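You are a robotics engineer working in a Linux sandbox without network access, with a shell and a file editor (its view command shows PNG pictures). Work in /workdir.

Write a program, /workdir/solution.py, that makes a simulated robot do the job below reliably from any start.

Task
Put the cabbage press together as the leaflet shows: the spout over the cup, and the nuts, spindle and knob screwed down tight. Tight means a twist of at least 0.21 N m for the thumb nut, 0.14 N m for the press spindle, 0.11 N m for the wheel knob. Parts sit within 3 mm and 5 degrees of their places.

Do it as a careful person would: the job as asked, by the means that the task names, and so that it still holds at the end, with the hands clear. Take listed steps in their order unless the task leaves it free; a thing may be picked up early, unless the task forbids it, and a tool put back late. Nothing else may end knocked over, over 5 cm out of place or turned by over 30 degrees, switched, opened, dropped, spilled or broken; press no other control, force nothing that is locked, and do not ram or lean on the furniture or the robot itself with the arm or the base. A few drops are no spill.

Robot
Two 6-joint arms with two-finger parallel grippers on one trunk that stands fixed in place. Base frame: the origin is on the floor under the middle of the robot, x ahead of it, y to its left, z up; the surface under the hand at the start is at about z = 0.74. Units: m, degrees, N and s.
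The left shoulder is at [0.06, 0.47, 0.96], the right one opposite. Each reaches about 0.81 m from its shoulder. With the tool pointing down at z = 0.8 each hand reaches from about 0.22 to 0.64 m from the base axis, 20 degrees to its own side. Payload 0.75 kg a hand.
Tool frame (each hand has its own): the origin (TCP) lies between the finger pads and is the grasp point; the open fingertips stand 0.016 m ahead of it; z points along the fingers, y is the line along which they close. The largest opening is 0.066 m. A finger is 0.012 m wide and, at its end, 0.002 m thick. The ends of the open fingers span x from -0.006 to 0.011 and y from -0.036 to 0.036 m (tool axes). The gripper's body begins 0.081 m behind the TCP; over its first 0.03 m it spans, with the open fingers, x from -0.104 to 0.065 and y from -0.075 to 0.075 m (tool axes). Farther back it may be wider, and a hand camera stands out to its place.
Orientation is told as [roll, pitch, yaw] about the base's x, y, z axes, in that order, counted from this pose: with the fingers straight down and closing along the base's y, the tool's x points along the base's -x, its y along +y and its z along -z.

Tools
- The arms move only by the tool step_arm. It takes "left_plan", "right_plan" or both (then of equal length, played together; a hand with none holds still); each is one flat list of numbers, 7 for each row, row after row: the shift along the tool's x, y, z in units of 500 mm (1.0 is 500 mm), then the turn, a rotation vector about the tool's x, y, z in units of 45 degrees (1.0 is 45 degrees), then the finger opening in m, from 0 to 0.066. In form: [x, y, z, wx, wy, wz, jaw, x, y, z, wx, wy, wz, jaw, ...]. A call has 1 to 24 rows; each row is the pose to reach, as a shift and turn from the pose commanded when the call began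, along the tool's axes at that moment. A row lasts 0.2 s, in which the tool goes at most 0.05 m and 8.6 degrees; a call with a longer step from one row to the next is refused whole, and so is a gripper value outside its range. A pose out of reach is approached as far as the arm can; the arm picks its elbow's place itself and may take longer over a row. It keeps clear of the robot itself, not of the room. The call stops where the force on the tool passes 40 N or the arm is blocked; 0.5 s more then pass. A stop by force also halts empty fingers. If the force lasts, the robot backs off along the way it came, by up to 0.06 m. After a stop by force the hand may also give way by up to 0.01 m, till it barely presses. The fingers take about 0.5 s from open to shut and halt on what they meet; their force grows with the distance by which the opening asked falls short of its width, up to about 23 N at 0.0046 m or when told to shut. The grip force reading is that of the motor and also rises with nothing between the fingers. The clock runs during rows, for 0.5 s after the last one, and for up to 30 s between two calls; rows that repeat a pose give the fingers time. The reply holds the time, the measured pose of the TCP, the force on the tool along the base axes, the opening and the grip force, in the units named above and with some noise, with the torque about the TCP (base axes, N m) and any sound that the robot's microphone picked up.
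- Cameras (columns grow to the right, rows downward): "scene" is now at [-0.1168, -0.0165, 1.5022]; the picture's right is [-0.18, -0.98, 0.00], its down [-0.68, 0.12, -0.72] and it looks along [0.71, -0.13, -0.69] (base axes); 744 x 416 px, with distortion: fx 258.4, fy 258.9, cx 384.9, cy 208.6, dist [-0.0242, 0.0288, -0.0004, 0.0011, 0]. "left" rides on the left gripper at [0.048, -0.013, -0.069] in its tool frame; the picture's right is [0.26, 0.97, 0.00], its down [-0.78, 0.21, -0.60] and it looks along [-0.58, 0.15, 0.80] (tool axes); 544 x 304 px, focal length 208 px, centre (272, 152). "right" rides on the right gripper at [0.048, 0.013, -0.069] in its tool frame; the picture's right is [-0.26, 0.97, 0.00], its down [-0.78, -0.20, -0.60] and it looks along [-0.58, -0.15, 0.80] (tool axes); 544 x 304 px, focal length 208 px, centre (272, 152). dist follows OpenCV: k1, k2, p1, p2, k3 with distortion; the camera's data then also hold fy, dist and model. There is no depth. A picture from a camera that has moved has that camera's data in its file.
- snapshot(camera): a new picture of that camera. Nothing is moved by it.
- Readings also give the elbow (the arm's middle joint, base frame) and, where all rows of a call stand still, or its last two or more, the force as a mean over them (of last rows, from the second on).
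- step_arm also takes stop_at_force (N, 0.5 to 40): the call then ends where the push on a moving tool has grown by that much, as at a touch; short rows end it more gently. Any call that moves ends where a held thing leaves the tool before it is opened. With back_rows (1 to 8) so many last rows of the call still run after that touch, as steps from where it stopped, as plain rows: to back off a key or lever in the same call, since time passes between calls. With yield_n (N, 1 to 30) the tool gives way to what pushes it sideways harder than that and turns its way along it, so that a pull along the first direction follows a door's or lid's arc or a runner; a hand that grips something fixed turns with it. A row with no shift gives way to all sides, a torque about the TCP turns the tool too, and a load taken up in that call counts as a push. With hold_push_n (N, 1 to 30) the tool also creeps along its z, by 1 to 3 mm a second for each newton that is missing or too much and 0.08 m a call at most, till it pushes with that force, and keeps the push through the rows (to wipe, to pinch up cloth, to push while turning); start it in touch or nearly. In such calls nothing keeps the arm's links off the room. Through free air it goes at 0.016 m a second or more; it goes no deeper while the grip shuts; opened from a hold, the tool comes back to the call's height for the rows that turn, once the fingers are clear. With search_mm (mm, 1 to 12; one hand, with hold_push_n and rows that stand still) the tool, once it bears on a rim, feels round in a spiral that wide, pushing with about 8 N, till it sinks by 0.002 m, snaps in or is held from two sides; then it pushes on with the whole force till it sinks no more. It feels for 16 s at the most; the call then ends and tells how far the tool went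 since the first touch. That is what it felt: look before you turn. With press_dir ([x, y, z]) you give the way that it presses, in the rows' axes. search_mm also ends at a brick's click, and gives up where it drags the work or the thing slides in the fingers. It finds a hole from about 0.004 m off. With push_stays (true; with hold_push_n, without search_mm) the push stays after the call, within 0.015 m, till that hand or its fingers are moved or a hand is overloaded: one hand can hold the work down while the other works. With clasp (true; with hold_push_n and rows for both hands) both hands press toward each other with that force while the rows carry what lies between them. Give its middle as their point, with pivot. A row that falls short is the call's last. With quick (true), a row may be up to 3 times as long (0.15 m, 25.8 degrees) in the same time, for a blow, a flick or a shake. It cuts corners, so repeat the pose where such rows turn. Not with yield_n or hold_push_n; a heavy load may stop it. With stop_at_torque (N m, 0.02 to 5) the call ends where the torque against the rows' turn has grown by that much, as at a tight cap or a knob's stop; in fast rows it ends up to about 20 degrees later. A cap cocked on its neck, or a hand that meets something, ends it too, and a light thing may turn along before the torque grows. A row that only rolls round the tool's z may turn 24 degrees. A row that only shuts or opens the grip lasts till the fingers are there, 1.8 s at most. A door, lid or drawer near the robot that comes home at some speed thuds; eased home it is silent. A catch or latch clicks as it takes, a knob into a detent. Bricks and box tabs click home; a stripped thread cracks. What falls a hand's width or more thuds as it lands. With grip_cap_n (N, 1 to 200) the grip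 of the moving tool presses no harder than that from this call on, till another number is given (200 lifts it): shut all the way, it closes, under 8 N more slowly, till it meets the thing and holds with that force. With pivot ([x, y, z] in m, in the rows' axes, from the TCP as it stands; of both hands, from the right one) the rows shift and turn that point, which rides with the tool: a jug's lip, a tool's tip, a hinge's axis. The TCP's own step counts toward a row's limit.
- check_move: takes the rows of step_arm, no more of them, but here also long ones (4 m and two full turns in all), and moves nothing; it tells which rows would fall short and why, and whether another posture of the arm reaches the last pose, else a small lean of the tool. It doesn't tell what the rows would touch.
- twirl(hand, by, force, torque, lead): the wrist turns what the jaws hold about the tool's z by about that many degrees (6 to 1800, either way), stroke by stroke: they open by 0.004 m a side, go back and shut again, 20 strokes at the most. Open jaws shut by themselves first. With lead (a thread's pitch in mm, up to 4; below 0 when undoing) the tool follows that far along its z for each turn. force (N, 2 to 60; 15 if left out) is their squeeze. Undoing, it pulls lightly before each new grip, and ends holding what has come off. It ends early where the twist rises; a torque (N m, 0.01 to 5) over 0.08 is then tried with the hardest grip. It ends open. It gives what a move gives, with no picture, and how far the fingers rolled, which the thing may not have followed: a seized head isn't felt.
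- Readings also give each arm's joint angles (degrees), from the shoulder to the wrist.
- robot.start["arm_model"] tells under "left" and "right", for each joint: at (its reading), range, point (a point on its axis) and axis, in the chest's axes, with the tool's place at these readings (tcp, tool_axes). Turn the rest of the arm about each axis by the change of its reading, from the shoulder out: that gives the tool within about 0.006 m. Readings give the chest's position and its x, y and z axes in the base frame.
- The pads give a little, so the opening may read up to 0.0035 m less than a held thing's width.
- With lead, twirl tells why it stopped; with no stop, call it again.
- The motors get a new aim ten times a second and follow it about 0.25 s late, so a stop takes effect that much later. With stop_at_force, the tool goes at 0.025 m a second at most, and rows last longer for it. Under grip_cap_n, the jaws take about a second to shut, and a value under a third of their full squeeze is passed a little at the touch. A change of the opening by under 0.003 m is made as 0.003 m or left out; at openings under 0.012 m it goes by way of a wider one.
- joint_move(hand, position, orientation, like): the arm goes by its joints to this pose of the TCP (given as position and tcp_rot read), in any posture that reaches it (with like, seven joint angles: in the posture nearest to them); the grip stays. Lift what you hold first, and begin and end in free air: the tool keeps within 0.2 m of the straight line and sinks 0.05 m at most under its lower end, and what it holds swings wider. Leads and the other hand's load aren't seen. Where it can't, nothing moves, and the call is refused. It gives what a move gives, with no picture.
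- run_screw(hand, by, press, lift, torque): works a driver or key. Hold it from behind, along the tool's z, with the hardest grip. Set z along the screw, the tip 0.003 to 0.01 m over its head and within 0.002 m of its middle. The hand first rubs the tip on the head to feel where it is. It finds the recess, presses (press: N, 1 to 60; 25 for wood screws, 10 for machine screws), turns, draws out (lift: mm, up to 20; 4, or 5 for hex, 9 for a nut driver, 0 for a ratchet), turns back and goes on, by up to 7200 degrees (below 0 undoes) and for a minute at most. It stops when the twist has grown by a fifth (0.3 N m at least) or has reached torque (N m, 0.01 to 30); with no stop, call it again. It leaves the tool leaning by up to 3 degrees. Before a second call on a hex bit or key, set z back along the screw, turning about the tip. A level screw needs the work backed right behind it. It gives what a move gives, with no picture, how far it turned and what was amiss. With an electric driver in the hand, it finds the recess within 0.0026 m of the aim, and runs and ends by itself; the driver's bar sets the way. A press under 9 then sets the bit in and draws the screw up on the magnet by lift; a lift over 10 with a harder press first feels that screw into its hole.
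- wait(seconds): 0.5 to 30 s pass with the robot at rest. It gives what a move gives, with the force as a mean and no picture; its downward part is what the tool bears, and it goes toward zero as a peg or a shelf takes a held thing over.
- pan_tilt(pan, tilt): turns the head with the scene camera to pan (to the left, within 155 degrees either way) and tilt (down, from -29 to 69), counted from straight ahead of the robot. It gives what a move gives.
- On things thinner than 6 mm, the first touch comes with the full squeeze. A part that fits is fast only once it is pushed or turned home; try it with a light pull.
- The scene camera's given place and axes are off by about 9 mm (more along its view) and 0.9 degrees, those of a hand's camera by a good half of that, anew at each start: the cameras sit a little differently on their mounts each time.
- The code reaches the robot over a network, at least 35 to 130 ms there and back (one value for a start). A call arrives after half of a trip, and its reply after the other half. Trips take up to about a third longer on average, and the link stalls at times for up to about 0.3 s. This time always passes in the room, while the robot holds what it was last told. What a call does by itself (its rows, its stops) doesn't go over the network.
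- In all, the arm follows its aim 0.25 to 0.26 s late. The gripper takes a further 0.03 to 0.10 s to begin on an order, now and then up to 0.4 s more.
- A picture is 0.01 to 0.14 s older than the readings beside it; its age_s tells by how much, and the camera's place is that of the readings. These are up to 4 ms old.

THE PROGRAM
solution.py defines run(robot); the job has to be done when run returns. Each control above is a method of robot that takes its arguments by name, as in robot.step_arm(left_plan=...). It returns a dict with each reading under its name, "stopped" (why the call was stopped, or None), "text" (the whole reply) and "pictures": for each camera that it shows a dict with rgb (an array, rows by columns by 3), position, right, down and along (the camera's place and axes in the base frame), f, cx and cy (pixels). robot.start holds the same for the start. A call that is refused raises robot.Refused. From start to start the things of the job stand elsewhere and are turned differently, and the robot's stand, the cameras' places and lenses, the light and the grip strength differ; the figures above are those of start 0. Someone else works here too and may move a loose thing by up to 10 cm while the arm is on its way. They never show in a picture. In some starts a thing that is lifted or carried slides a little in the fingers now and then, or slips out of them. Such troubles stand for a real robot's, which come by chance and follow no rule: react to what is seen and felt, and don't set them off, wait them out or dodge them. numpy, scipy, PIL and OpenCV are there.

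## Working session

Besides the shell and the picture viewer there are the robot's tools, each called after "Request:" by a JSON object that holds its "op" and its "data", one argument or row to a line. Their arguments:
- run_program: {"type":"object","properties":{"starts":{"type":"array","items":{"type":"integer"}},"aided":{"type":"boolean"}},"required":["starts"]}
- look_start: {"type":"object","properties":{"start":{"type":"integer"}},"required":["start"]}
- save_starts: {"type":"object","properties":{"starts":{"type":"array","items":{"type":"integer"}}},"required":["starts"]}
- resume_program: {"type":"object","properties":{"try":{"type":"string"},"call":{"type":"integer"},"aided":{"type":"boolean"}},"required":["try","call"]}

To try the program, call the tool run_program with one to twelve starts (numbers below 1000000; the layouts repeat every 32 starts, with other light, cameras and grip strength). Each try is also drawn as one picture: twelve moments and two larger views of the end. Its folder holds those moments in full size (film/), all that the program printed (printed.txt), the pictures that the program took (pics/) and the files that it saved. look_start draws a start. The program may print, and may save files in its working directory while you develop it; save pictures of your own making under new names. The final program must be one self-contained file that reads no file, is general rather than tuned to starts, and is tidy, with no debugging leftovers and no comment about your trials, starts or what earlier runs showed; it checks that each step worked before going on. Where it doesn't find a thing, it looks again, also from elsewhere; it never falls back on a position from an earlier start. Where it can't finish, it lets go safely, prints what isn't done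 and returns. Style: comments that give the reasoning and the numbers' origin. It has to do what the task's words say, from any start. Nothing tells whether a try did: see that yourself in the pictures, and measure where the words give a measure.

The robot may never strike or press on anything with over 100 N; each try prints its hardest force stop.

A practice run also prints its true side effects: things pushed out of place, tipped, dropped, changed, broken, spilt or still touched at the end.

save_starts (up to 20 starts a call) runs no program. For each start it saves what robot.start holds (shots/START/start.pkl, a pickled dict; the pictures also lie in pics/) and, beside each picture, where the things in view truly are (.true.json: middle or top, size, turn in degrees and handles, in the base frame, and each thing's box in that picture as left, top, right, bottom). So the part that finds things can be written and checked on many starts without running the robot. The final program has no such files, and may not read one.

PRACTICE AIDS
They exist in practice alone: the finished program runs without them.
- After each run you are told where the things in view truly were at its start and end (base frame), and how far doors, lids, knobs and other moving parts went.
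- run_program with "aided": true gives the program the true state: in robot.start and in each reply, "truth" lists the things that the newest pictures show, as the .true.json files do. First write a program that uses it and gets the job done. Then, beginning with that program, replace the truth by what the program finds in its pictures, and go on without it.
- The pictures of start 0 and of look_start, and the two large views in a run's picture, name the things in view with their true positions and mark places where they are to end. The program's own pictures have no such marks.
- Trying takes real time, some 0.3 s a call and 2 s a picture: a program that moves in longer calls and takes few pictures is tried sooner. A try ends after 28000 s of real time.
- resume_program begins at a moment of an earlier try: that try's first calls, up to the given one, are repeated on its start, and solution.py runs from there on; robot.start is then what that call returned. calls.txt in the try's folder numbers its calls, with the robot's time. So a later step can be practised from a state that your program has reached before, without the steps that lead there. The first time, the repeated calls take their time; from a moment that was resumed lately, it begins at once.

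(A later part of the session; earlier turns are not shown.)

```bash
cd /workdir; cat src/c_pictures.py; cat src/f_sight.py
```

```text
from a_geometry import *

# ----------------------------------------------------------------------------
# Pictures: finding the edges that a part's model foretells.
# ----------------------------------------------------------------------------

# Tint of each stuff as (red - green, yellow - blue) over brightness, with the table as grey.
TINT = dict(green=(-0.12, 0.05), red=(0.30, 0.15), brass=(0.09, 0.30), wood=(0.08, 0.14))
# Which of two grey stuffs is the brighter, where that does not depend on reflections.
SHADE = dict(black=-1, finger=-1, hole=-1, table=0, green=0, red=0, brass=0, wood=0)


def tint_of(rgb):
    r, g, b = np.moveaxis(rgb, -1, 0)
    return np.stack([r - g, (r + g) / 2 - b], -1) / (r + g + b + 0.1)[..., None]


class Picture:
    """One camera picture with its lens model."""

    def __init__(self, shot, balance=(1, 1, 1)):
        self.rgb = (shot['rgb'] * np.asarray(balance) / 255).astype(np.float32)
        self.focal = np.array([shot['f'], shot.get('fy', shot['f'])])
        self.centre = np.array([shot['cx'], shot['cy']]) - 0.5      # pixel centres are whole numbers
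        self.dist = np.array(shot.get('dist', np.zeros(5)), float)
        self.extent = np.array(self.rgb.shape[1::-1])
        u, _, v = np.linalg.svd(np.array([shot['right'], shot['down'], shot['along']]).T)
        self.told = pose(shot['position'], u @ v)
        self.maps = {}

    def pixels(self, points):
        """Where points, given in the camera's axes, show."""
        xy = np.clip(points[..., :2] / np.maximum(points[..., 2:], 1e-3), -3, 3)
        if self.dist.any():
            k1, k2, p1, p2, k3 = self.dist
            x, y = xy[..., :1], xy[..., 1:]
            rr = x * x + y * y
            xy = xy * (1 + rr * (k1 + rr * (k2 + rr * k3))) + np.concatenate(
                [2 * p1 * x * y + p2 * (rr + 2 * x * x), p1 * (rr + 2 * y * y) + 2 * p2 * x * y], -1)
        return xy * self.focal + self.centre

    def rays(self, pixels):
        """Unit rays through pixels, in the camera's axes."""
        xy = (pixels - self.centre) / self.focal
        for _ in range(6 if self.dist.any() else 0):
            xy = xy + 0.8 * (pixels - self.pixels(np.c_[xy, np.ones(len(xy))])) / self.focal
        return unit(np.c_[xy, np.ones(len(xy))])

    def inside(self, pixels, border=3):
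        return np.all((pixels > border) & (pixels < self.extent - 1 - border), -1)

    def sample(self, pixels, image=None):
        image = self.rgb if image is None else image
        return np.stack([map_coordinates(image[..., k], [pixels[..., 1], pixels[..., 0]], order=1, mode='nearest')
                         for k in range(image.shape[2])], -1)

    def slopes(self, blur):
        """Gradients along x and y of the two tints and of log brightness, at one scale."""
        if blur not in self.maps:
            soft = cv2.GaussianBlur(self.rgb, (0, 0), 0.7)
            layers = cv2.GaussianBlur(np.dstack([tint_of(soft), np.log(soft.mean(2) + 0.06)]), (0, 0), blur)
            gain = 2.5 * np.hypot(blur, 1.0)                       # a step of 1 then peaks at about 1
            self.maps[blur] = np.concatenate([np.gradient(layers, axis=a) for a in (1, 0)], -1) * gain
        return self.maps[blur]

    def likeness(self, stuff):
        """For each pixel, from 0 to 1: how well its colour suits a stuff, against the table round it."""
        if 'table' not in self.maps:
            small = cv2.resize(np.clip(self.rgb * 255, 0, 255).astype(np.uint8), None, fx=0.25, fy=0.25, interpolation=cv2.INTER_AREA)
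            around = cv2.resize(cv2.medianBlur(small, 25), tuple(self.extent)).astype(np.float32) / 255
            own = tint_of(around)
            tint = tint_of(cv2.GaussianBlur(self.rgb, (0, 0), 0.6)) - own * (np.linalg.norm(own, axis=2, keepdims=True) < 0.035)
            light, strength = self.rgb.mean(2) / (around.mean(2) + 0.02), np.linalg.norm(tint, axis=2)
            grey, dark = np.exp(-(strength / 0.05) ** 2), np.clip((0.65 - light) / 0.25, 0, 1)
            self.maps.update(table=grey * (1 - dark), white=grey * (1 - dark), paper=grey * (1 - dark), black=grey ** 0.3 * dark,
                             steel=0.3 + 0.7 * grey, hole=0.5 + 0.5 * dark, finger=0.5 + 0.5 * dark)
            for name, hue in TINT.items():
                aside = np.arccos(np.clip(tint @ unit(np.array(hue)) / (strength + 1e-6), -1, 1))
                self.maps[name] = np.tanh(strength / (0.3 * size(hue))) * np.exp(-(aside / (35 * DEG)) ** 2)
        return self.maps[stuff]


def first_hits(solids, eye, rays):
    """For each ray the distance to the nearest of the (solid, pose) pairs, its index and face."""
    depth, which, face = np.full(len(rays), np.inf), np.full(len(rays), -1), np.zeros(len(rays), int)
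    for k, (solid, T) in enumerate(solids):
        d, f = solid.cast(carry(inverse(T), eye), rays @ T[:3, :3])
        nearer = d < depth
        depth[nearer], which[nearer], face[nearer] = d[nearer], k, f[nearer]
    return depth, which, face


class Edges:
    """The visible edge points of some solids, and what should lie on their two sides."""

    def __init__(self, picture, camera, own, others=(), spacing=5.0):
        self.picture, eye, to_camera = picture, camera[:3, 3], inverse(camera)
        points, tangents, lines, owners = [np.zeros((0, 3))], [np.zeros((0, 3))], [], []
        for k, (solid, T) in enumerate(own):
            step = spacing * max(size(T[:3, 3] - eye), 0.06) / picture.focal[0]
            for p, t in solid.outline(carry(inverse(T), eye), step):
                lines += [len(points)] * len(p)
                owners += [k] * len(p)
                points.append(carry(T, p))
                tangents.append(t @ T[:3, :3].T)
        points, tangents = np.vstack(points), np.vstack(tangents)
        local = carry(to_camera, points)
        at = picture.pixels(local)
        along = picture.pixels(carry(to_camera, points + 1e-4 * tangents)) - at
        # Lines seen nearly end-on are thinned out, so that the points lie evenly in the picture.
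        gone = np.cumsum(np.minimum(np.linalg.norm(np.diff(at, axis=0, prepend=at[:1]), axis=1), spacing)) // (0.8 * spacing)
        keep = (local[:, 2] > 0.015) & picture.inside(at) & (np.diff(gone, prepend=-1) > 0)
        points, at, normal = points[keep], at[keep], unit(along[keep])[:, ::-1] * [1, -1]
        lines, owners = np.array(lines, int)[keep], np.array(owners, int)[keep]

        # An edge shows if nothing hides it and the rays just beside it meet different faces.
        solids, reach = [*own, *others], np.linalg.norm(points - eye, axis=1)
        rays = picture.rays(np.vstack([at, at - normal, at + normal, at - 3 * normal, at + 3 * normal]))
        depth, which, face = (a.reshape(5, -1) for a in first_hits(solids, eye, rays @ camera[:3, :3].T))
        flank = np.array([k < len(own) and isinstance(s, Round) for k, (s, _) in enumerate(solids)] + [False])
        grazing = (which[1] != which[2]) & flank[which[0]] & (which[0] == owners) & (face[0] == 1)
        seen = depth[0] > reach - np.where(grazing, 4 * MM, 1.5 * MM)
        seen &= (which[1] != which[2]) | (face[1] != face[2])
        seen &= (which[1] == owners) | (which[2] == owners)
        seen &= np.all((which < len(own)) | (depth > reach - 3 * MM), 0)
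        stuffs = np.array([s.stuff for s, _ in solids] + ['table'], object)[which[1:3]]
        bored = np.array([0 < getattr(s, 'bore', 0) < 7 * MM for s, _ in solids] + [False])
        stuffs[bored[which[1:3]] & (face[1:3] == 2)] = 'hole'
        self.points, self.at, self.normal = points[seen], at[seen], normal[seen]
        self.lines, self.owners = lines[seen], owners[seen]
        self.stuffs = stuffs[:, seen]
        sides = list(zip(*self.stuffs))
        self.tint = np.array([np.subtract(TINT.get(b, (0, 0)), TINT.get(a, (0, 0))) * ('hole' not in (a, b))
                              for a, b in sides]).reshape(-1, 2)
        self.shade = np.array([SHADE[b] - SHADE[a] if a in SHADE and b in SHADE else 0 for a, b in sides])
        self.tinted = np.linalg.norm(self.tint, axis=1) > 0.05
        # Bare steel mirrors what is round it, so its upright faces often show no edge.
        mirror = (stuffs == 'steel') & (face[1:3] > 0)
        self.clear = np.where(mirror.any(0), 0.5, 1.0)[seen]

    def __len__(self):
        return len(self.points)

    def agreement(self, tint, shade):
        """From 0 to 1: how well steps in tint and log brightness suit each edge. Last axis: the edges."""
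        by_tint = np.tanh(np.maximum((tint * unit(self.tint)).sum(-1), 0) / 0.06)
        by_shade = np.tanh(np.where(self.shade == 0, np.abs(shade), np.maximum(shade * self.shade, 0)) / 0.25)
        return np.where(self.tinted, by_tint, np.maximum(by_shade, 0.7 * np.tanh(
            np.linalg.norm(tint, axis=-1) / 0.1) * (self.shade == 0)))

    def support(self, pixels, blur):
        """Mean agreement of the edges for many trial places at once (trials x edges x 2)."""
        u = np.clip(np.rint(pixels).astype(int), 0, self.picture.extent - 1)
        g = self.picture.slopes(blur)[u[..., 1], u[..., 0]]
        across = g[..., :3] * self.normal[:, :1] + g[..., 3:] * self.normal[:, 1:]
        along = g[..., :3] * self.normal[:, 1:] - g[..., 3:] * self.normal[:, :1]
        across = np.sign(across) * np.maximum(np.abs(across) - np.abs(along), 0)
        weight = np.where(self.tinted, 1.0, 0.6)
        return self.agreement(across[..., :2], across[..., 2]) @ weight / weight.sum()

    def colours(self, pixels):
        """How well the colours beside the edges suit the stuffs, each stuff counting alike, for many trial places."""
        beside = np.clip(np.rint(pixels[..., None, :, :] + np.multiply.outer((-1.5, 1.5), self.normal)).astype(int), 0, self.picture.extent - 1)
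        spots = {stuff: beside[..., self.stuffs == stuff, :] for stuff in set(self.stuffs.flat) if (self.stuffs == stuff).mean() > 0.08}
        return np.prod([self.picture.likeness(stuff)[u[..., 1], u[..., 0]].mean(-1) for stuff, u in spots.items()], 0)

    def measure(self, spread):
        """For each edge point, where the picture's edge lies along the normal (px) and how surely."""
        n = int(np.ceil(2.5 * spread + 2.5)) * 2
        offsets = np.arange(-n, n + 1) / 2
        line = self.at + offsets[:, None, None] * self.normal
        aside = self.normal[:, ::-1] * [1, -1]
        colour = sum(self.picture.sample(line + k * aside) for k in (-1, 0, 1)) / 3
        steep = np.linalg.norm(colour[4:-2] - colour[2:-4], axis=-1)
        before, after = colour[:-6], colour[6:]
        sure = self.agreement(tint_of(after) - tint_of(before),
                              np.log((after.mean(-1) + 0.06) / (before.mean(-1) + 0.06)))
        sure = (sure * np.tanh(steep / 0.04))[1:-1] * (steep[1:-1] >= steep[:-2]) * (steep[1:-1] > steep[2:])
        bend = np.minimum(steep[:-2] - 2 * steep[1:-1] + steep[2:], -1e-6)
        place = offsets[4:-4, None] + np.clip((steep[:-2] - steep[2:]) / bend / 4, -0.5, 0.5)
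        best = (sure * np.exp(-0.5 * (place / spread) ** 2)).argmax(0), np.arange(len(self))
        return place[best], sure[best]

    def motion(self, camera, origin):
        """How the pixels move (edges x 2 x 6) as the solids are nudged about origin."""
        to_camera = inverse(camera)
        flow = np.stack([self.picture.pixels(carry(to_camera, self.points + 1e-5 * e)) - self.at
                         for e in np.eye(3)], -1) / 1e-5
        return np.concatenate([flow, np.cross((self.points - origin)[:, None], flow)], -1)


def sweep(edges, motion, covariance, random):
    """The likeliest nudge of the solids, by ever narrower clouds of trials drawn from covariance."""
    values, vectors = np.linalg.eigh(covariance)
    root = vectors * np.sqrt(np.maximum(values, 0))
    flow = motion @ root
    mean, cloud = np.zeros(6), np.eye(6) * 1.3
    for count in (2500, 800, 600, 400, 400):
        width = np.sqrt(((flow @ cloud) ** 2).sum((1, 2)).mean())
        blur = 4 if width > 14 else 2 if width > 4 else 1
        trials = mean + np.r_[np.zeros((1, 6)), random.normal(size=(count, 6))] @ cloud.T
        score = edges.support(edges.at + np.einsum('eij,tj->tei', flow, trials), blur)
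        elite = trials[np.argsort(0.004 * (trials ** 2).sum(1) - score)[:max(count // 80, 10)]]
        mean = elite[0]
        cloud = np.linalg.cholesky(0.5 * np.cov(elite.T) + 0.08 * cloud @ cloud.T)
    return root @ mean
from e_world import *

# ----------------------------------------------------------------------------
# Fitting a known part to a picture.
# ----------------------------------------------------------------------------

GOOD_FIT = 0.36                          # a fit counts from this share of matched edges on


class Fit:
    """A part's shape fitted to one picture, starting from where the filter expects it and a guess."""

    def __init__(self, world, eye, picture, name, guess=Guess()):
        self.world, self.eye, self.picture, self.name, self.guess = world, eye, picture, name, guess
        self.camera, self.expected = world.at(eye), nudged(world.at(name), guess.step)
        self.prior = world.spread(name, eye) + MODEL_ERROR + guess.cov
        self.shape, self.others = world.solids(name, np.eye(4)), world.scenery(eye, name)
        self.step, self.quality, self.count = np.zeros(6), 0.0, 0

    def edges(self, spacing):
        T = nudged(self.expected, self.step)
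        edges = Edges(self.picture, self.camera, [(solid, T @ P) for solid, P in self.shape], self.others, spacing)
        return edges, edges.motion(self.camera, T[:3, 3])

    def run(self):
        prior, self.step = self.prior, np.zeros(6)
        for _ in range(3):
            edges, motion = self.edges(6)
            if len(edges) < 10:
                return self
            across = np.einsum('ei,eij->ej', edges.normal, motion)
            blur = np.sqrt(np.mean(np.einsum('ei,ij,ej->e', across, prior, across)))
            if blur < 1.6:
                break
            self.step += sweep(edges, motion, prior, self.world.random)
            prior = prior * min(0.1, (3 / blur) ** 2)
        return self.refine(self.step)

    def refine(self, step):
        """Draw the edges from that step onto the nearest ones of the picture."""
        self.step = step
        for spreads in ((2.5, 2.0), (1.5, 1.2, 1.0)):
            edges, motion = self.edges(3)
            if len(edges) < 15:
                return self
            across, built = np.einsum('ei,eij->ej', edges.normal, motion), self.step.copy()
            base = edges.at
            for spread in spreads:
                edges.at = base + motion @ (self.step - built)
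                off, sure = edges.measure(spread)
                weight = sure / (1 + (off / (0.6 * spread)) ** 2) ** 2
                self.weight = across.T @ (across * weight[:, None]) / 0.8 ** 2
                self.pull = across.T @ (weight * off) / 0.8 ** 2 + self.weight @ self.step
                self.step = self.prior @ np.linalg.solve(np.eye(6) + self.weight @ self.prior, self.pull)
        self.shown, self.matched = edges, sure * np.exp(-off ** 2 / 2)
        self.quality, self.count = float(self.matched.sum() / edges.clear.sum()), len(edges)
        if self.name == 'beam' and (edges.owners > 0).sum() > 12:          # its long edges match wherever it lies along them
            self.quality = min(self.quality, 0.25 + self.detail())
        self.surprise = float(self.step @ np.linalg.solve(self.prior, self.step))  #dev
        return self

    def result(self):
        return nudged(self.expected, self.step)

    def holds(self):
        return self.quality > GOOD_FIT

    def fails(self):
        """Whether the part should show, and does not."""
        return self.count > 0 and not self.holds()

    def detail(self):
        """The quality for the shape's details alone."""
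        mine = self.shown.owners >= DETAIL.get(kind_of(self.name), 0)
        return self.matched[mine].sum() / max(self.shown.clear[mine].sum(), 8)

    def crosswise(self):
        """The quality in the direction in which it is worst; a long part's flanks match any straight band, but not its ends."""
        facing = (self.shown.normal @ about(2, np.arange(0, 180, 15) * DEG)[:, :2, 0].T) ** 4
        return np.min(self.matched @ facing / np.maximum(self.shown.clear @ facing, 5))

    def worth(self):
        """How well the fit tells the part from what only looks like it."""
        return min(self.quality, 0.2 + self.detail(), 0.25 + self.crosswise()) if self.count else 0

    def evidence(self):
        """The matched edges, less those that would have matched by chance."""
        if not self.count:
            return 0
        return self.matched.sum() - 0.35 * self.shown.clear.sum() + (self.glitter() if self.name == 'spindle' else 0)

    def glitter(self):
        """The same for the area of thin steel shanks, which are full of edges where the table is plain."""
        own, at = [(solid, self.result() @ P) for solid, P in self.shape], self.shown.at
        pixels = np.stack(np.meshgrid(*[np.arange(a, b, 1.5) for a, b in zip(at.min(0), at.max(0) + 0.1)]), -1).reshape(-1, 2)
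        which = first_hits(own + self.others, self.camera[:3, 3], self.picture.rays(pixels) @ self.camera[:3, :3].T)[1]
        x, y = np.rint(pixels[np.isin(which, [k for k, (solid, _) in enumerate(own) if solid.stuff == 'steel'])]).astype(int).T
        return (np.tanh(np.linalg.norm(self.picture.slopes(1)[y, x][:, 2::3], axis=1) / 0.15) - 0.6).sum() / 4

    def colours(self):
        return self.shown.colours(self.shown.at)

    def absorb(self):
        if self.guess.cov.any():
            self.world.loosen(self.name, *self.guess)
        damp = np.linalg.inv(np.eye(6) + self.weight @ MODEL_ERROR)
        self.world.absorb(self.world.relative(self.name, self.eye), damp @ self.weight, damp @ self.pull)
```

```bash
cd /workdir; cat src/e_world.py; cat dev/show.py; cat dev/rec.py; cat dev/ed.py
```

```text
from d_shapes import *

# ----------------------------------------------------------------------------
# What is known: one Kalman filter over the arms' errors, the cameras' mounts and the parts.
# ----------------------------------------------------------------------------

# The tool lies some mm and some degrees off its reading; nearly all of that is a fixed
# offset of each joint. The rest, the slop, changes over about a hand's breadth of travel.
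SLOP, SLOP_TRAVEL = doubt(0.6, 0.2), 0.15
MODEL_ERROR = doubt(0.15, 0.25)          # no picture places a part better than its shape is known
Guess = namedtuple('Guess', 'cov step', defaults=[np.zeros((6, 6)), np.zeros(6)])        # of how a part has moved unseen


class World:
    """A tree of frames. Each has a pose in its parent's frame and six rows of the covariance."""

    def __init__(self, start):
        self.poses, self.parents, self.rows, self.cov = {}, {}, {}, np.zeros((0, 0))
        self.joints, self.offsets, self.slop, self.opening = {}, {}, {}, {}
        self.lost, self.random = set(), np.random.default_rng(0)       # lost: parts whose place is not known
        self.rivals = {}                 # other ways in which a part may lie: (pose in its frame, by how many edges that fits better)
        for hand in HANDS:
            tool = read_pose(start, hand)
            self.joints[hand], self.offsets[hand], self.slop[hand] = joints_for(hand, tool)[0], np.zeros(6), np.zeros(6)
            back = np.linalg.inv(jacobian(hand, np.array([0, 20, 70, 0, 90, 0]) * DEG))
            self.reserve(hand + ' offsets', back @ doubt(4, 3) @ back.T + np.eye(6) * (0.4 * DEG) ** 2)
            self.reserve(hand, SLOP)
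            self.add(hand + ' camera', inverse(tool) @ Picture(start['pictures'][hand]).told, doubt(4.5, 0.5), hand)
        self.update(start)

    def reserve(self, name, cov):
        if name not in self.rows:
            self.rows[name] = slice(len(self.cov), len(self.cov) + 6)
            self.cov = np.pad(self.cov, (0, 6))
        rows = self.rows[name]
        self.cov[rows], self.cov[:, rows] = 0, 0
        self.cov[rows, rows] = cov

    def add(self, name, T, cov, parent=None):
        self.reserve(name, cov)
        self.poses[name], self.parents[name], self.rivals[name] = T, parent, []

    def forget(self, name):
        self.poses.pop(name, None)
        self.lost.discard(name)

    def swap(self, one, other):
        for table in (self.poses, self.parents, self.rows, self.rivals):
            table[one], table[other] = table[other], table[one]

    def update(self, reading):
        """Follow the arms' readings."""
        for hand in HANDS:
            tool, rows = read_pose(reading, hand), self.rows[hand]
            step = step_between(tool_at(hand, self.joints[hand]), tool)
            kept = np.exp(-(size(step[:3]) + 0.1 * size(step[3:])) / SLOP_TRAVEL)
            self.slop[hand] *= kept
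            self.cov[rows] *= kept
            self.cov[:, rows] *= kept
            self.cov[rows, rows] += (1 - kept ** 2) * SLOP
            self.joints[hand], self.opening[hand] = joints_for(hand, tool)[0], reading[hand + '_gripper_width']

    def posture(self, hand):
        return self.joints[hand] + self.offsets[hand]

    def at(self, name):
        """The best guess of a frame's true pose."""
        if name in HANDS:
            return nudged(tool_at(name, self.posture(name)), self.slop[name])
        return np.eye(4) if name is None else self.at(self.parents[name]) @ self.poses[name]

    def leverage(self, name):
        """How a frame is nudged by each of the filter's unknowns."""
        J = np.zeros((6, len(self.cov)))
        if name in HANDS:
            J[:, self.rows[name + ' offsets']], J[:, self.rows[name]] = jacobian(name, self.posture(name)), np.eye(6)
        elif name is not None:
            above = self.at(self.parents[name])
            J = passed_on(above, self.at(name)) @ self.leverage(self.parents[name])
            J[:, self.rows[name]] += both(above[:3, :3])
        return J

    def relative(self, name, other):
        """The same, as seen from another frame."""
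        return self.leverage(name) - passed_on(self.at(other), self.at(name)) @ self.leverage(other)

    def spread(self, name, other=None):
        J = self.relative(name, other)
        return J @ self.cov @ J.T

    def attach(self, name, parent):
        """From now on the part rides with that parent."""
        change = np.eye(len(self.cov))
        change[self.rows[name]] = both(self.at(parent)[:3, :3].T) @ self.relative(name, parent)
        self.cov = change @ self.cov @ change.T
        self.poses[name], self.parents[name], self.rivals[name] = inverse(self.at(parent)) @ self.at(name), parent, []

    def drop(self, name):
        self.attach(name, None)
        self.lost.add(name)

    def loosen(self, name, cov, step=np.zeros(6)):
        """The part has moved by about that step; both are in the base frame's axes."""
        inner = both(self.at(self.parents[name])[:3, :3].T)
        self.cov[self.rows[name], self.rows[name]] += inner @ cov @ inner.T
        self.poses[name] = nudged(self.poses[name], inner @ step)

    def recast(self, name, T):
        """Take a loose part to lie at pose T instead; its rivals stay where they are."""
        before = self.at(name)
        self.loosen(name, doubt(1.5, 2), step_between(before, T))
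        self.rivals[name] = [(inverse(T) @ before @ S, lead) for S, lead in self.rivals[name]]

    def suspect(self, name):
        """A part that has fallen or may have rolled looks much the same in other poses: note them as its rivals."""
        T, kind, ways = self.at(name), kind_of(name), []
        if kind == 'spindle' and lean_of(T) > 20 * DEG:
            ways = [end_for_end(T, COLLAR)]
        elif kind in SQUAT:
            shift = middle_of(name, T) - middle_of(name, lying(kind, lean_of(T) / DEG))
            ways = [lying(kind, lean) for lean in SQUAT[kind]] + [lying(kind, ON_SIDE[kind], yaw) for yaw in range(0, 360, 30)]
            ways = [shifted(way, shift) for way in ways if way[:3, 2] @ T[:3, 2] < np.cos(20 * DEG)]
        self.rivals[name] = [(inverse(T) @ way, 0.0) for way in ways]

    def absorb(self, J, weight, pull):
        """Take in a measurement of J @ unknowns, given by its weight matrix and weighted value."""
        gain = self.cov @ J.T @ np.linalg.inv(np.eye(len(J)) + weight @ J @ self.cov @ J.T)
        change = gain @ pull
        self.cov -= gain @ weight @ J @ self.cov
        self.cov = (self.cov + self.cov.T) / 2
        for hand in HANDS:
            self.offsets[hand] += change[self.rows[hand + ' offsets']]
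            self.slop[hand] += change[self.rows[hand]]
        for name, T in self.poses.items():
            self.poses[name] = nudged(T, change[self.rows[name]])

    def assume(self, name, other, T, ways, deviations):
        """Contact tells that the part lies at pose T, seen from other, along the given nudges."""
        ways, weight = np.atleast_2d(ways), np.diag(np.asarray(deviations, float) ** -2)
        self.absorb(ways @ self.relative(name, other), weight, weight @ ways @ step_between(self.at(name), T))

    def play(self, name, shift, tilt, spin=0):
        """The covariance of a held part's slide in the fingers; the deviations are in the tool's axes, but spin is about the vertical."""
        pads = self.at(self.parents[name]) @ pose(0.008 * EZ)
        M, R = passed_on(pads, self.at(name)), both(pads[:3, :3])
        return M @ (R @ doubt(np.array(shift), np.array(tilt)) @ R.T + doubt(0, spin * EZ)) @ M.T

    def guesses(self, name):
        """How a part may have moved unseen: a held one slides down or swings, a standing one is pushed or rolls."""
        if self.parents[name] in HANDS:
            swing = 6 if kind_of(name) in BY_WALL else 0.5
            cov = self.play(name, (3, 0.5, 3), (swing, 6, swing / 2)) + doubt(3 * EZ, 0)
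            return [Guess(cov, -drop * MM * np.eye(6)[2]) for drop in (0, 12, 24)]
        askew = lean_of(self.at(name)) > 3 * DEG
        return [Guess(doubt(np.array([5, 5, 2 if askew else 0.3]), np.array([4, 4, 6] if askew else [0.2, 0.2, 4])))]

    def parts(self):
        return [name for name in self.poses if kind_of(name) in SHAPES and not {name, self.parents[name]} & self.lost]

    def held(self, hand):
        return next((name for name in self.parts() if self.parents[name] == hand), None)

    def solids(self, name, T=None):
        """(solid, pose) pairs of a part, or of a hand's fingers."""
        T = self.at(name) if T is None else T
        if name in HANDS:
            return [(solid, T @ pose(side * EY * self.opening[name] / 2)) for side in FINGERS for solid in FINGERS[side]]
        return [(solid, T @ solid.frame) for solid in SHAPES[kind_of(name)]]

    def scenery(self, eye, name):
        """All else that may hide a thing or lie behind it."""
        pairs = [pair for other in [*self.parts(), *HANDS] if other != name for pair in self.solids(other)]
        for hand in HANDS:
            if self.parents[eye] != hand:
                upper, _, rolled, bent, tool = links(hand, self.posture(hand))
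                pairs += [(UPPER, upper @ pose(axes=about(1, np.arctan2(*UPPER_ARM[::2])))), (LOWER_ARM, rolled),
                          (WRIST, bent), *[(block, tool) for block in (RAIL, MOTOR, CAMERA, BRACKET)]]
        return pairs + [(PLATFORM, np.eye(4))]
"""show.py RUN N [N...] : draws the model (as the filter had it before the picture, or after fits with -f) over pictures"""
import sys,glob; sys.path[:0]=['/workdir/dev','/workdir/src']
from rec import *
from i_eyes import *
from mont import mont,up
def rundir(r): return sorted(glob.glob(f'/workdir/runs/{r}*'))[0]
def load(run,n):
    d=rundir(run); w,cam,shot,truth=pickle.load(open(f'{d}/w/{n}.pkl','rb')); w.cov=w.cov.astype(float); w.__dict__.setdefault('lost',set()); w.__dict__.setdefault('rivals',{n:[] for n in w.poses})
    shot['rgb']=cv2.imread(f'{d}/w/{n}.png')[...,::-1].copy(); return w,cam,shot,truth
def overlay(w,cam,shot,s=2,names=None,im=None):
    pic=Picture(shot); im=up(shot['rgb'],s) if im is None else im
    for n in names if names is not None else w.parts()+list(HANDS):
        e=Edges(pic,w.at(cam+' camera'),w.solids(n),w.scenery(cam+' camera',n),4)
        for u in e.at: cv2.circle(im,tuple(((u+0.5)*s-0.5).round().astype(int)),1,(255,0,255) if n not in HANDS else (0,255,255),-1)
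    return im
if __name__=='__main__':
    a=[x for x in sys.argv[1:] if not x.startswith('-')]; ims=[]; s=1.5 if len(a)>3 else 2
    for n in a[1:]:
        w,cam,shot,_=load(a[0],n)
        im=up(shot['rgb'],s) if '-r' in sys.argv or cam+' camera' not in w.poses else overlay(w,cam,shot,s)
        cv2.putText(im,f'{n} {cam}',(4,16),0,.55,(255,255,0),2); ims.append(im)
    mont(ims,min(2,len(ims)))
import sys; sys.path[:0]=['/workdir/dev','/workdir/src']
import pickle,copy,time,os,numpy as np
np.set_printoptions(precision=3,suppress=True,linewidth=200)
_f=None; S=dict(n=0,t=0.,stdout=not os.getcwd().startswith('/workdir/runs'),quiet=False,truth=None)
def note(*a):
    global _f
    if S['quiet']: return
    if S['stdout']: return print(*a)
    if _f is None: _f=open('log.txt','a')
    print(*a,file=_f,flush=True)
log=note
def note_call(arms,control,args):
    r=arms.reading; S['n']+=1; S['t']=r.get('time_s',0); hs=[h for h in('left','right') if h+'_plan' in args or args.get('hand')==h]
    o={k:(np.round(v,3).tolist() if isinstance(v,(list,float)) else v) for k,v in args.items() if not k.endswith('_plan') and k!='hand'}
    s=' '.join(f"{h[0].upper()} n={len(args.get(h+'_plan',[]))//7} p={(arms.world.at(h)[:3,3]*1000).round(1)} F={r[h+'_ft_force']} w={r[h+'_gripper_width']*1000:.1f}/{r[h+'_gripper_force']}" for h in hs)
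    if not S['stdout']:
        if control=='step_arm': S['pending']=(S['n'],hs,dict(arms.world.joints),{h:arms.world.held(h) for h in hs},bool(r['stopped']) or len(o)>0,{h:r[h+'_ft_force'] for h in hs})
    extra=[l for l in r['text'].split('\n') if l.strip() and not l.startswith(('time_s','left_','right_','chest','head','left joints','right joints','stops so far'))]
    note(f"      #{S['n']} t={S['t']} {control if control!='step_arm' else ''} {s} {o or ''} {'STOP '+r['stopped'] if r['stopped'] else ''} {' | '.join(extra)}")
def note_aim(arms):
    if not S['stdout']: pickle.dump((*S['pending'],dict(arms.aim)),open('lag.pkl','ab'))
def note_picture(world,camera,reply):
    S['n']+=1; S['truth']=reply.get('truth'); shot=reply['pictures'][camera]
    if not S['stdout']:
        import cv2
        w=copy.copy(world); w.cov=w.cov.astype(np.float32); os.makedirs('w',exist_ok=True)
        pickle.dump((w,camera,{k:v for k,v in shot.items() if k!='rgb'},S['truth']),open(f"w/{S['n']}.pkl",'wb'))
        cv2.imwrite(f"w/{S['n']}.png",shot['rgb'][...,::-1])
    note(f"      #{S['n']} picture {camera}")
def note_fit(fit,found):
    if found is None or not fit.count: return note(f"        fit {fit.name}: out of sight")
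    s=fit.step/([1e-3]*3+[np.pi/180]*3)
    note(f"        fit {fit.name}: {'ok ' if found else 'NO '} q={fit.quality:.2f} n={fit.count} sur={fit.surprise:.0f} step={s.round(1)}")
def checkpoint(job,label):
    note(f"==== {label} after call {S['n']} t={S['t']} cpu={time.process_time():.0f}")
    if not S['stdout']:
        r=job.arms.robot; job.arms.robot=job.robot=None; pickle.dump((job,S['n']),open(f"ck{S['n']}.pkl",'wb')); job.arms.robot=job.robot=r
def resume(robot,run,n):
    job,S['n']=pickle.load(open(f'/workdir/runs/{run}/ck{n}.pkl','rb')); job.arms.robot=job.robot=robot
    if not hasattr(job.arms,'roughness'): job.arms.bias={h:np.zeros(6) for h in('left','right')}; job.arms.roughness={h:np.ones(6) for h in('left','right')}
    w=job.world; w.__dict__.setdefault('rivals',{n:[] for n in w.poses})
    for k,v in type(job.search)(job.arms,job.eyes).__dict__.items(): job.search.__dict__.setdefault(k,v if k!='tumbled' else True)
    note('resumed',run,n,'time',robot.start.get('time_s')); return job
def truth_of(*words):
    for t in S['truth'] or []:
        if any(w in t['name'] for w in words): note('        TRUTH',t['name'],t['centre'],'yaw',t['yaw'],'tilt',t['tilt'],t['foot_top_z'],{k:v for k,v in t.items() if k not in('name','centre','yaw','tilt','foot_top_z','size','box')} or '')
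def note_survey(world,front):
    if S['stdout']: return
    pickle.dump(({n:world.at(n) for n in world.parts()},front),open('layout.pkl','wb')); note('SURVEYED t',S['t'],'front',round(front,3),'cpu',round(time.process_time()))
def edit(p,*pairs):
    s=open(p).read()
    for a,b in pairs:
        assert s.count(a)==1,(p,a,s.count(a)); s=s.replace(a,b)
    open(p,'w').write(s)
def between(p,a,b,new):
    s=open(p).read(); i=s.index(a); j=s.index(b,i) if b else len(s); open(p,'w').write(s[:i]+new+s[j:])
```

```bash
cd /workdir/dev; export OMP_NUM_THREADS=1 OPENBLAS_NUM_THREADS=1; python3 sum.py 059 221 | tail -40; python3 show.py 059_start221 557 571
```

```text
221/29 front -0.26 base:11mm@(0.559,0.112) lean 0 board:8mm@(0.663,-0.130) lean 0 nut left:9mm@(0.374,0.099) lean 0 sleeve left:8mm@(0.671,-0.070) lean 0 sleeve right:8mm@(0.664,-0.125) lean 0 wheel:9mm@(0.419,-0.163) lean 1 beam:10mm@(0.530,-0.128) lean 0 plunger:9mm@(0.366,-0.013) lean 0 cup:9mm@(0.708,0.337) lean 0 knob:9mm@(0.394,0.173) lean 0 nut right:9mm@(0.466,-0.046) lean 0 | S210 cup:l1.7 pan:l0.5 bas:l0.5 plu:l0.8 ~spi:r4.3 ~nutR:l9.2 [730: the nut right lies badly in the hand] ~nutR:l8.9 ~kno:l8.2 >>0.51,0.10 ~nutL:l2.2 ~bea:r1.4 >>0.44,0.01 sleR:r1.5 sleL:r2.9 bea:r0.9 nutL:l0.0 nutR:l1.2 [1863: the nut right is not where it was] nutR:l1.2 [1948: the nut right is not where it was] nutR:l1.2 [2032: the nut right is not where it was] nutR:l1.2 [2118: the nut right is not where it was] nutR:l1.2 [2203: the nut right is not where it was] >>0.58,0.11 [2329: sliding the press: stopped in row 4 (left hand): t] >>0.58,0.10  t 1165.7
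```

View /workdir/v/a.png

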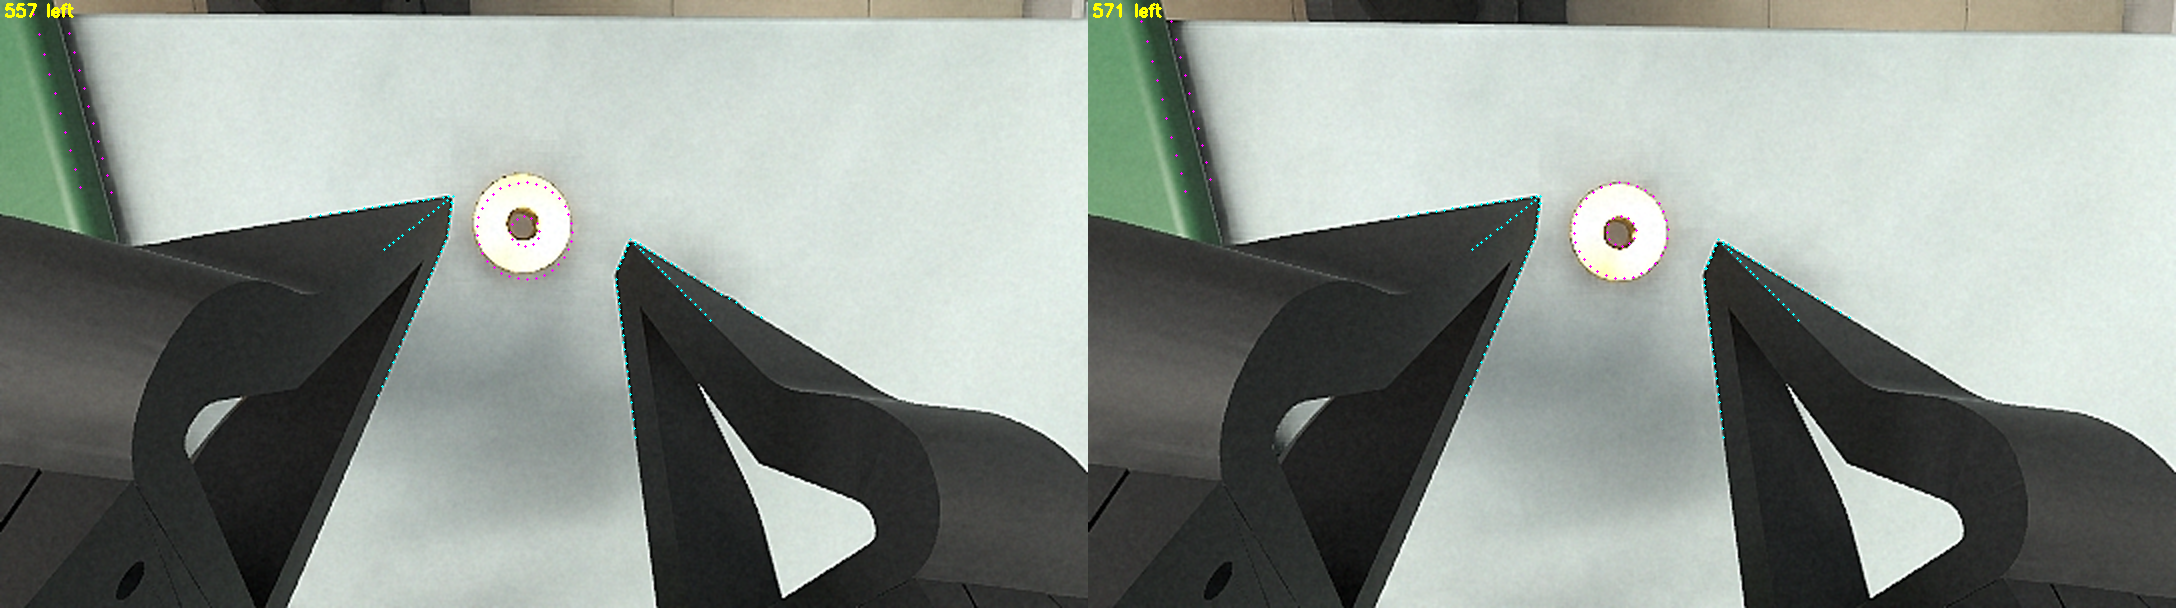

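```bash
cd /workdir; cp -r src bak/c14a_src; sed -n 1,30p src/a_geometry.py; cat src/d_shapes.py
```

```text
from collections import namedtuple
from itertools import islice

import cv2
import numpy as np
from scipy.ndimage import map_coordinates
from scipy.optimize import linprog
from scipy.spatial import cKDTree
from scipy.spatial.transform import Rotation

# ----------------------------------------------------------------------------
# Geometry. Lengths are in m, a pose is a 4 x 4 matrix in the robot's base frame.
# ----------------------------------------------------------------------------

MM = 0.001
DEG = np.pi / 180
EX, EY, EZ = np.eye(3)
TABLE = 0.74                             # height of the work surface, from the task


def unit(v):
    return v / (np.linalg.norm(v, axis=-1, keepdims=True) + 1e-12)


def size(v):
    return float(np.linalg.norm(v))


def wrap(angle):
    return (angle + np.pi) % (2 * np.pi) - np.pi
from b_chain import *
from c_pictures import *

# ----------------------------------------------------------------------------
# Shapes, in mm, as measured in close-up pictures. A part's origin is the middle of its
# foot, with z up as it sits in the press.
# ----------------------------------------------------------------------------

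ROD_Y, RING_X = 85, -78                  # from the pedestal's axis, with x away from the robot
ALONG_X = about(1, np.pi / 2)
SHAPES = dict(
    base=[Block('green', (-111.5, 59.3), (-104.4, 104.4), (3, 12.4)),
          Round('green', 45.3, 12.4, 45.6, top=40),
          Round('steel', 27.3, 12.4, 17.9, 'ti', bore=24.1, at=(RING_X, 0)),
          *[Round('steel', 3.6, 12.4, 152, 's', at=(0, y)) for y in (-ROD_Y, ROD_Y)],
          *[Round('steel', 3.3, 152, 167, 'ts', at=(0, y)) for y in (-ROD_Y, ROD_Y)]],
    cup=[Round('white', 22.5, 0.5, 26, 'tisu', bore=20.1, top=23.7), Round('white', 20.1, 0, 3, '')],
    pan=[Round('steel', 60, 3, 30, 'tis', bore=57.4), Round('steel', 57.4, 0, 8, ''),
         Round('steel', 42.4, 8, 13.3, 't'), Round('steel', 5.1, 60, 80, 'tis', bore=3.4, at=(0, 0, 12.7), axes=ALONG_X)],
    basket=[Round('wood', 48.3, 1, 62, 'tijs', bore=43.6)],
    plunger=[Round('wood', 42.1, 1, 8.7), Round('steel', 10.3, 8.7, 65, 'ts')],
    sleeve=[Round('steel', 9.9, 0, 121, 'tbis', bore=4.6)],
    beam=[Block('green', (-103, 103), (-15.9, 15.9), (0.5, 16)),
          *[Round('hole', r, 15.9, 16.05, 't', at=(x, 0)) for x, r in ((-ROD_Y, 3.9), (0, 6.3), (ROD_Y, 3.9))]],
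    nut=[Round('brass', 14.6, 4.9, 15, 'tbsi', bore=4.5), Round('brass', 9, 0, 4.9, 'ujs', bore=4.5)],
    spindle=[Round('steel', 6.6, 0.5, 40, 'bs'), Round('brass', 13.6, 40, 55), Round('steel', 3.4, 55, 81.5, 'ts')],
    wheel=[Round('red', 45.8, 2.6, 10.1, 'tbijs', bore=37.8), Round('red', 11.9, 0, 14, 'ti', bore=4.2),
           *[Round('red', 3.2, 12, 38, 's', at=(0, 0, 6.5), axes=about(2, a * DEG) @ ALONG_X) for a in (0, 120, 240)]],
    knob=[Round('black', 12.6, 0.5, 17.9), Round('black', 12.6, 17.9, 23, 'ts', top=7.9)],
    board=[Block('wood', (-84.7, 84.7), (-29.6, 29.6), (0, 11.3)), Round('wood', 14, 11.3, 36, 'ti', bore=7.1, at=(55, 0))],
    leaflet=[Block('paper', (0, 1), (-210, 210), (0, 305), axes=about(1, 30 * DEG))])


COLLAR = (SHAPES['spindle'][1].z0 + SHAPES['spindle'][1].z1) / 2         # the height of the spindle's brass part
MOUTH = carry(SHAPES['pan'][3].frame, SHAPES['pan'][3].z1 * EZ)          # the middle of the spout's end, in m
DETAIL = dict(board=1, pan=3, wheel=2, beam=1)       # from this solid on, a shape tells what its outline cannot: socket, spout, spokes, holes
BY_WALL = ('pan', 'basket', 'wheel')       # too wide for the fingers, so held by the wall or rim
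ON_SIDE = dict(spindle=83, sleeve=90, nut=90, knob=90, cup=87)           # the lean in degrees at which these can lie
SQUAT = dict(nut=(0, 180), knob=(0,), cup=(0, 180))                      # and those at which these can stand, as far as pictures tell


def kind_of(name):
    return name.split()[0]


def finger(side):
    """One finger of the shut gripper: its tapered end, whose edges show well, and its root."""
    def level(x0, x1, inner, outer, z):
        return (x0, x1, *sorted((side * inner, side * outer)), z)
    return [Wedge('finger', level(-15.4, 16.6, 3.8, 19.9, -25), level(-1.35, 8.95, 0, 0.1, 15.5)),
            Wedge('finger', level(-27, 35, 6, 25, -58), level(-16, 19, 3.8, 21, -25), edges=False),
            Wedge('finger', level(-22, 28, 6, 26, -81), level(-27, 35, 6, 25, -58), edges=False)]


FINGERS = {side: finger(side) for side in (1, -1)}
RAIL = Block('black', (-25, 25), (-75, 75), (-102, -81), '')
MOTOR = Block('black', (-28, 28), (-32, 32), (-165, -102), '')
CAMERA = Block('black', (25, 65), (-28, 28), (-98, -66), '')
BRACKET = Block('black', (-104, -25), (-24, 24), (-150, -81), '')
WRIST, LOWER_ARM, UPPER = Round('black', 38, -30, 60, ''), Round('black', 38, -300, 0, ''), Round('black', 45, 0, 300, '')
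PLATFORM = Block('black', (-300, 175), (-700, 700), (740, 835), '')      # what the arms stand on, from the table's height up


def finger_balls():
    """Balls that fill the +y finger, with its pad; a row is x, y, z and radius."""
    zs = (-75, -58, -40, -25, -14, -5, 2, 7, 11, 14.5)
    low, high = np.interp(zs, (-58, -25, 0, 16), (-27, -16, -7, -6)), np.interp(zs, (-58, -25, 16), (35, 19, 9.5))
    inner, outer = np.interp(zs, (-58, -25, -5), (6, 3.8, 0)), np.interp(zs, (-58, -25, 16), (26, 20.5, 2))
    return np.array([(x, (a + b) / 2, z, (b - a) / 2) for z, x0, x1, a, b in zip(zs, low, high, inner, outer)
                     for x in np.linspace(x0 + (b - a) / 2, x1 - (b - a) / 2, 4)]) * MM


def block_balls(block, radius):
    grid = [np.linspace(a + 0.7 * radius, b - 0.7 * radius, max(round((b - a) / (1.5 * radius)), 1))
            for a, b in zip(block.low, block.high)]
    return np.array([(x, y, z, radius) for x in grid[0] for y in grid[1] for z in grid[2]])


def skin_balls(kind, pitch=11 * MM):
    """Balls that cover a part's surface."""
    grid = np.stack(np.meshgrid(*[np.arange(-20, 26) * pitch] * 3), -1).reshape(-1, 3)
    off = np.min([solid.distance(carry(inverse(solid.frame), grid)) for solid in SHAPES[kind]], 0)
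    near = np.abs(off) < 0.5 * pitch
    return np.c_[grid[near], np.maximum(1 * MM - off[near], 0)]


FINGER_BALLS = finger_balls()
BODY_BALLS = np.vstack([block_balls(RAIL, 17 * MM), block_balls(MOTOR, 24 * MM),
                        block_balls(CAMERA, 16 * MM), block_balls(BRACKET, 19 * MM)])
SKIN = {kind: skin_balls(kind) for kind in SHAPES}
# The middle and radius of a ball round each part.
MIDDLE = {kind: (balls[:, :3].min(0) + balls[:, :3].max(0)) / 2 for kind, balls in SKIN.items()}
BOUND = {kind: np.linalg.norm(balls[:, :3] - MIDDLE[kind], axis=1).max() + 8 * MM for kind, balls in SKIN.items()}


def middle_of(name, T):
    return carry(T, MIDDLE[kind_of(name)])


def lying(kind, lean, yaw=0):
    """The pose of a round part that rests on the table at that lean and yaw, in degrees, with its middle over the origin."""
    axes = about(2, yaw * DEG) @ about(1, lean * DEG)
    lowest = min(z * axes[2, 2] - r * abs(axes[2, 0]) for s in SHAPES[kind] for z, r in ((s.z0, s.r0), (s.z1, s.r1)))
    return pose((TABLE - lowest) * EZ - axes @ MIDDLE[kind] * [1, 1, 0], axes)


def end_for_end(T, height):
    """A part's pose turned over about the point of its axis at that height."""
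    return T @ pose(2 * height * EZ, about(0, np.pi))
```

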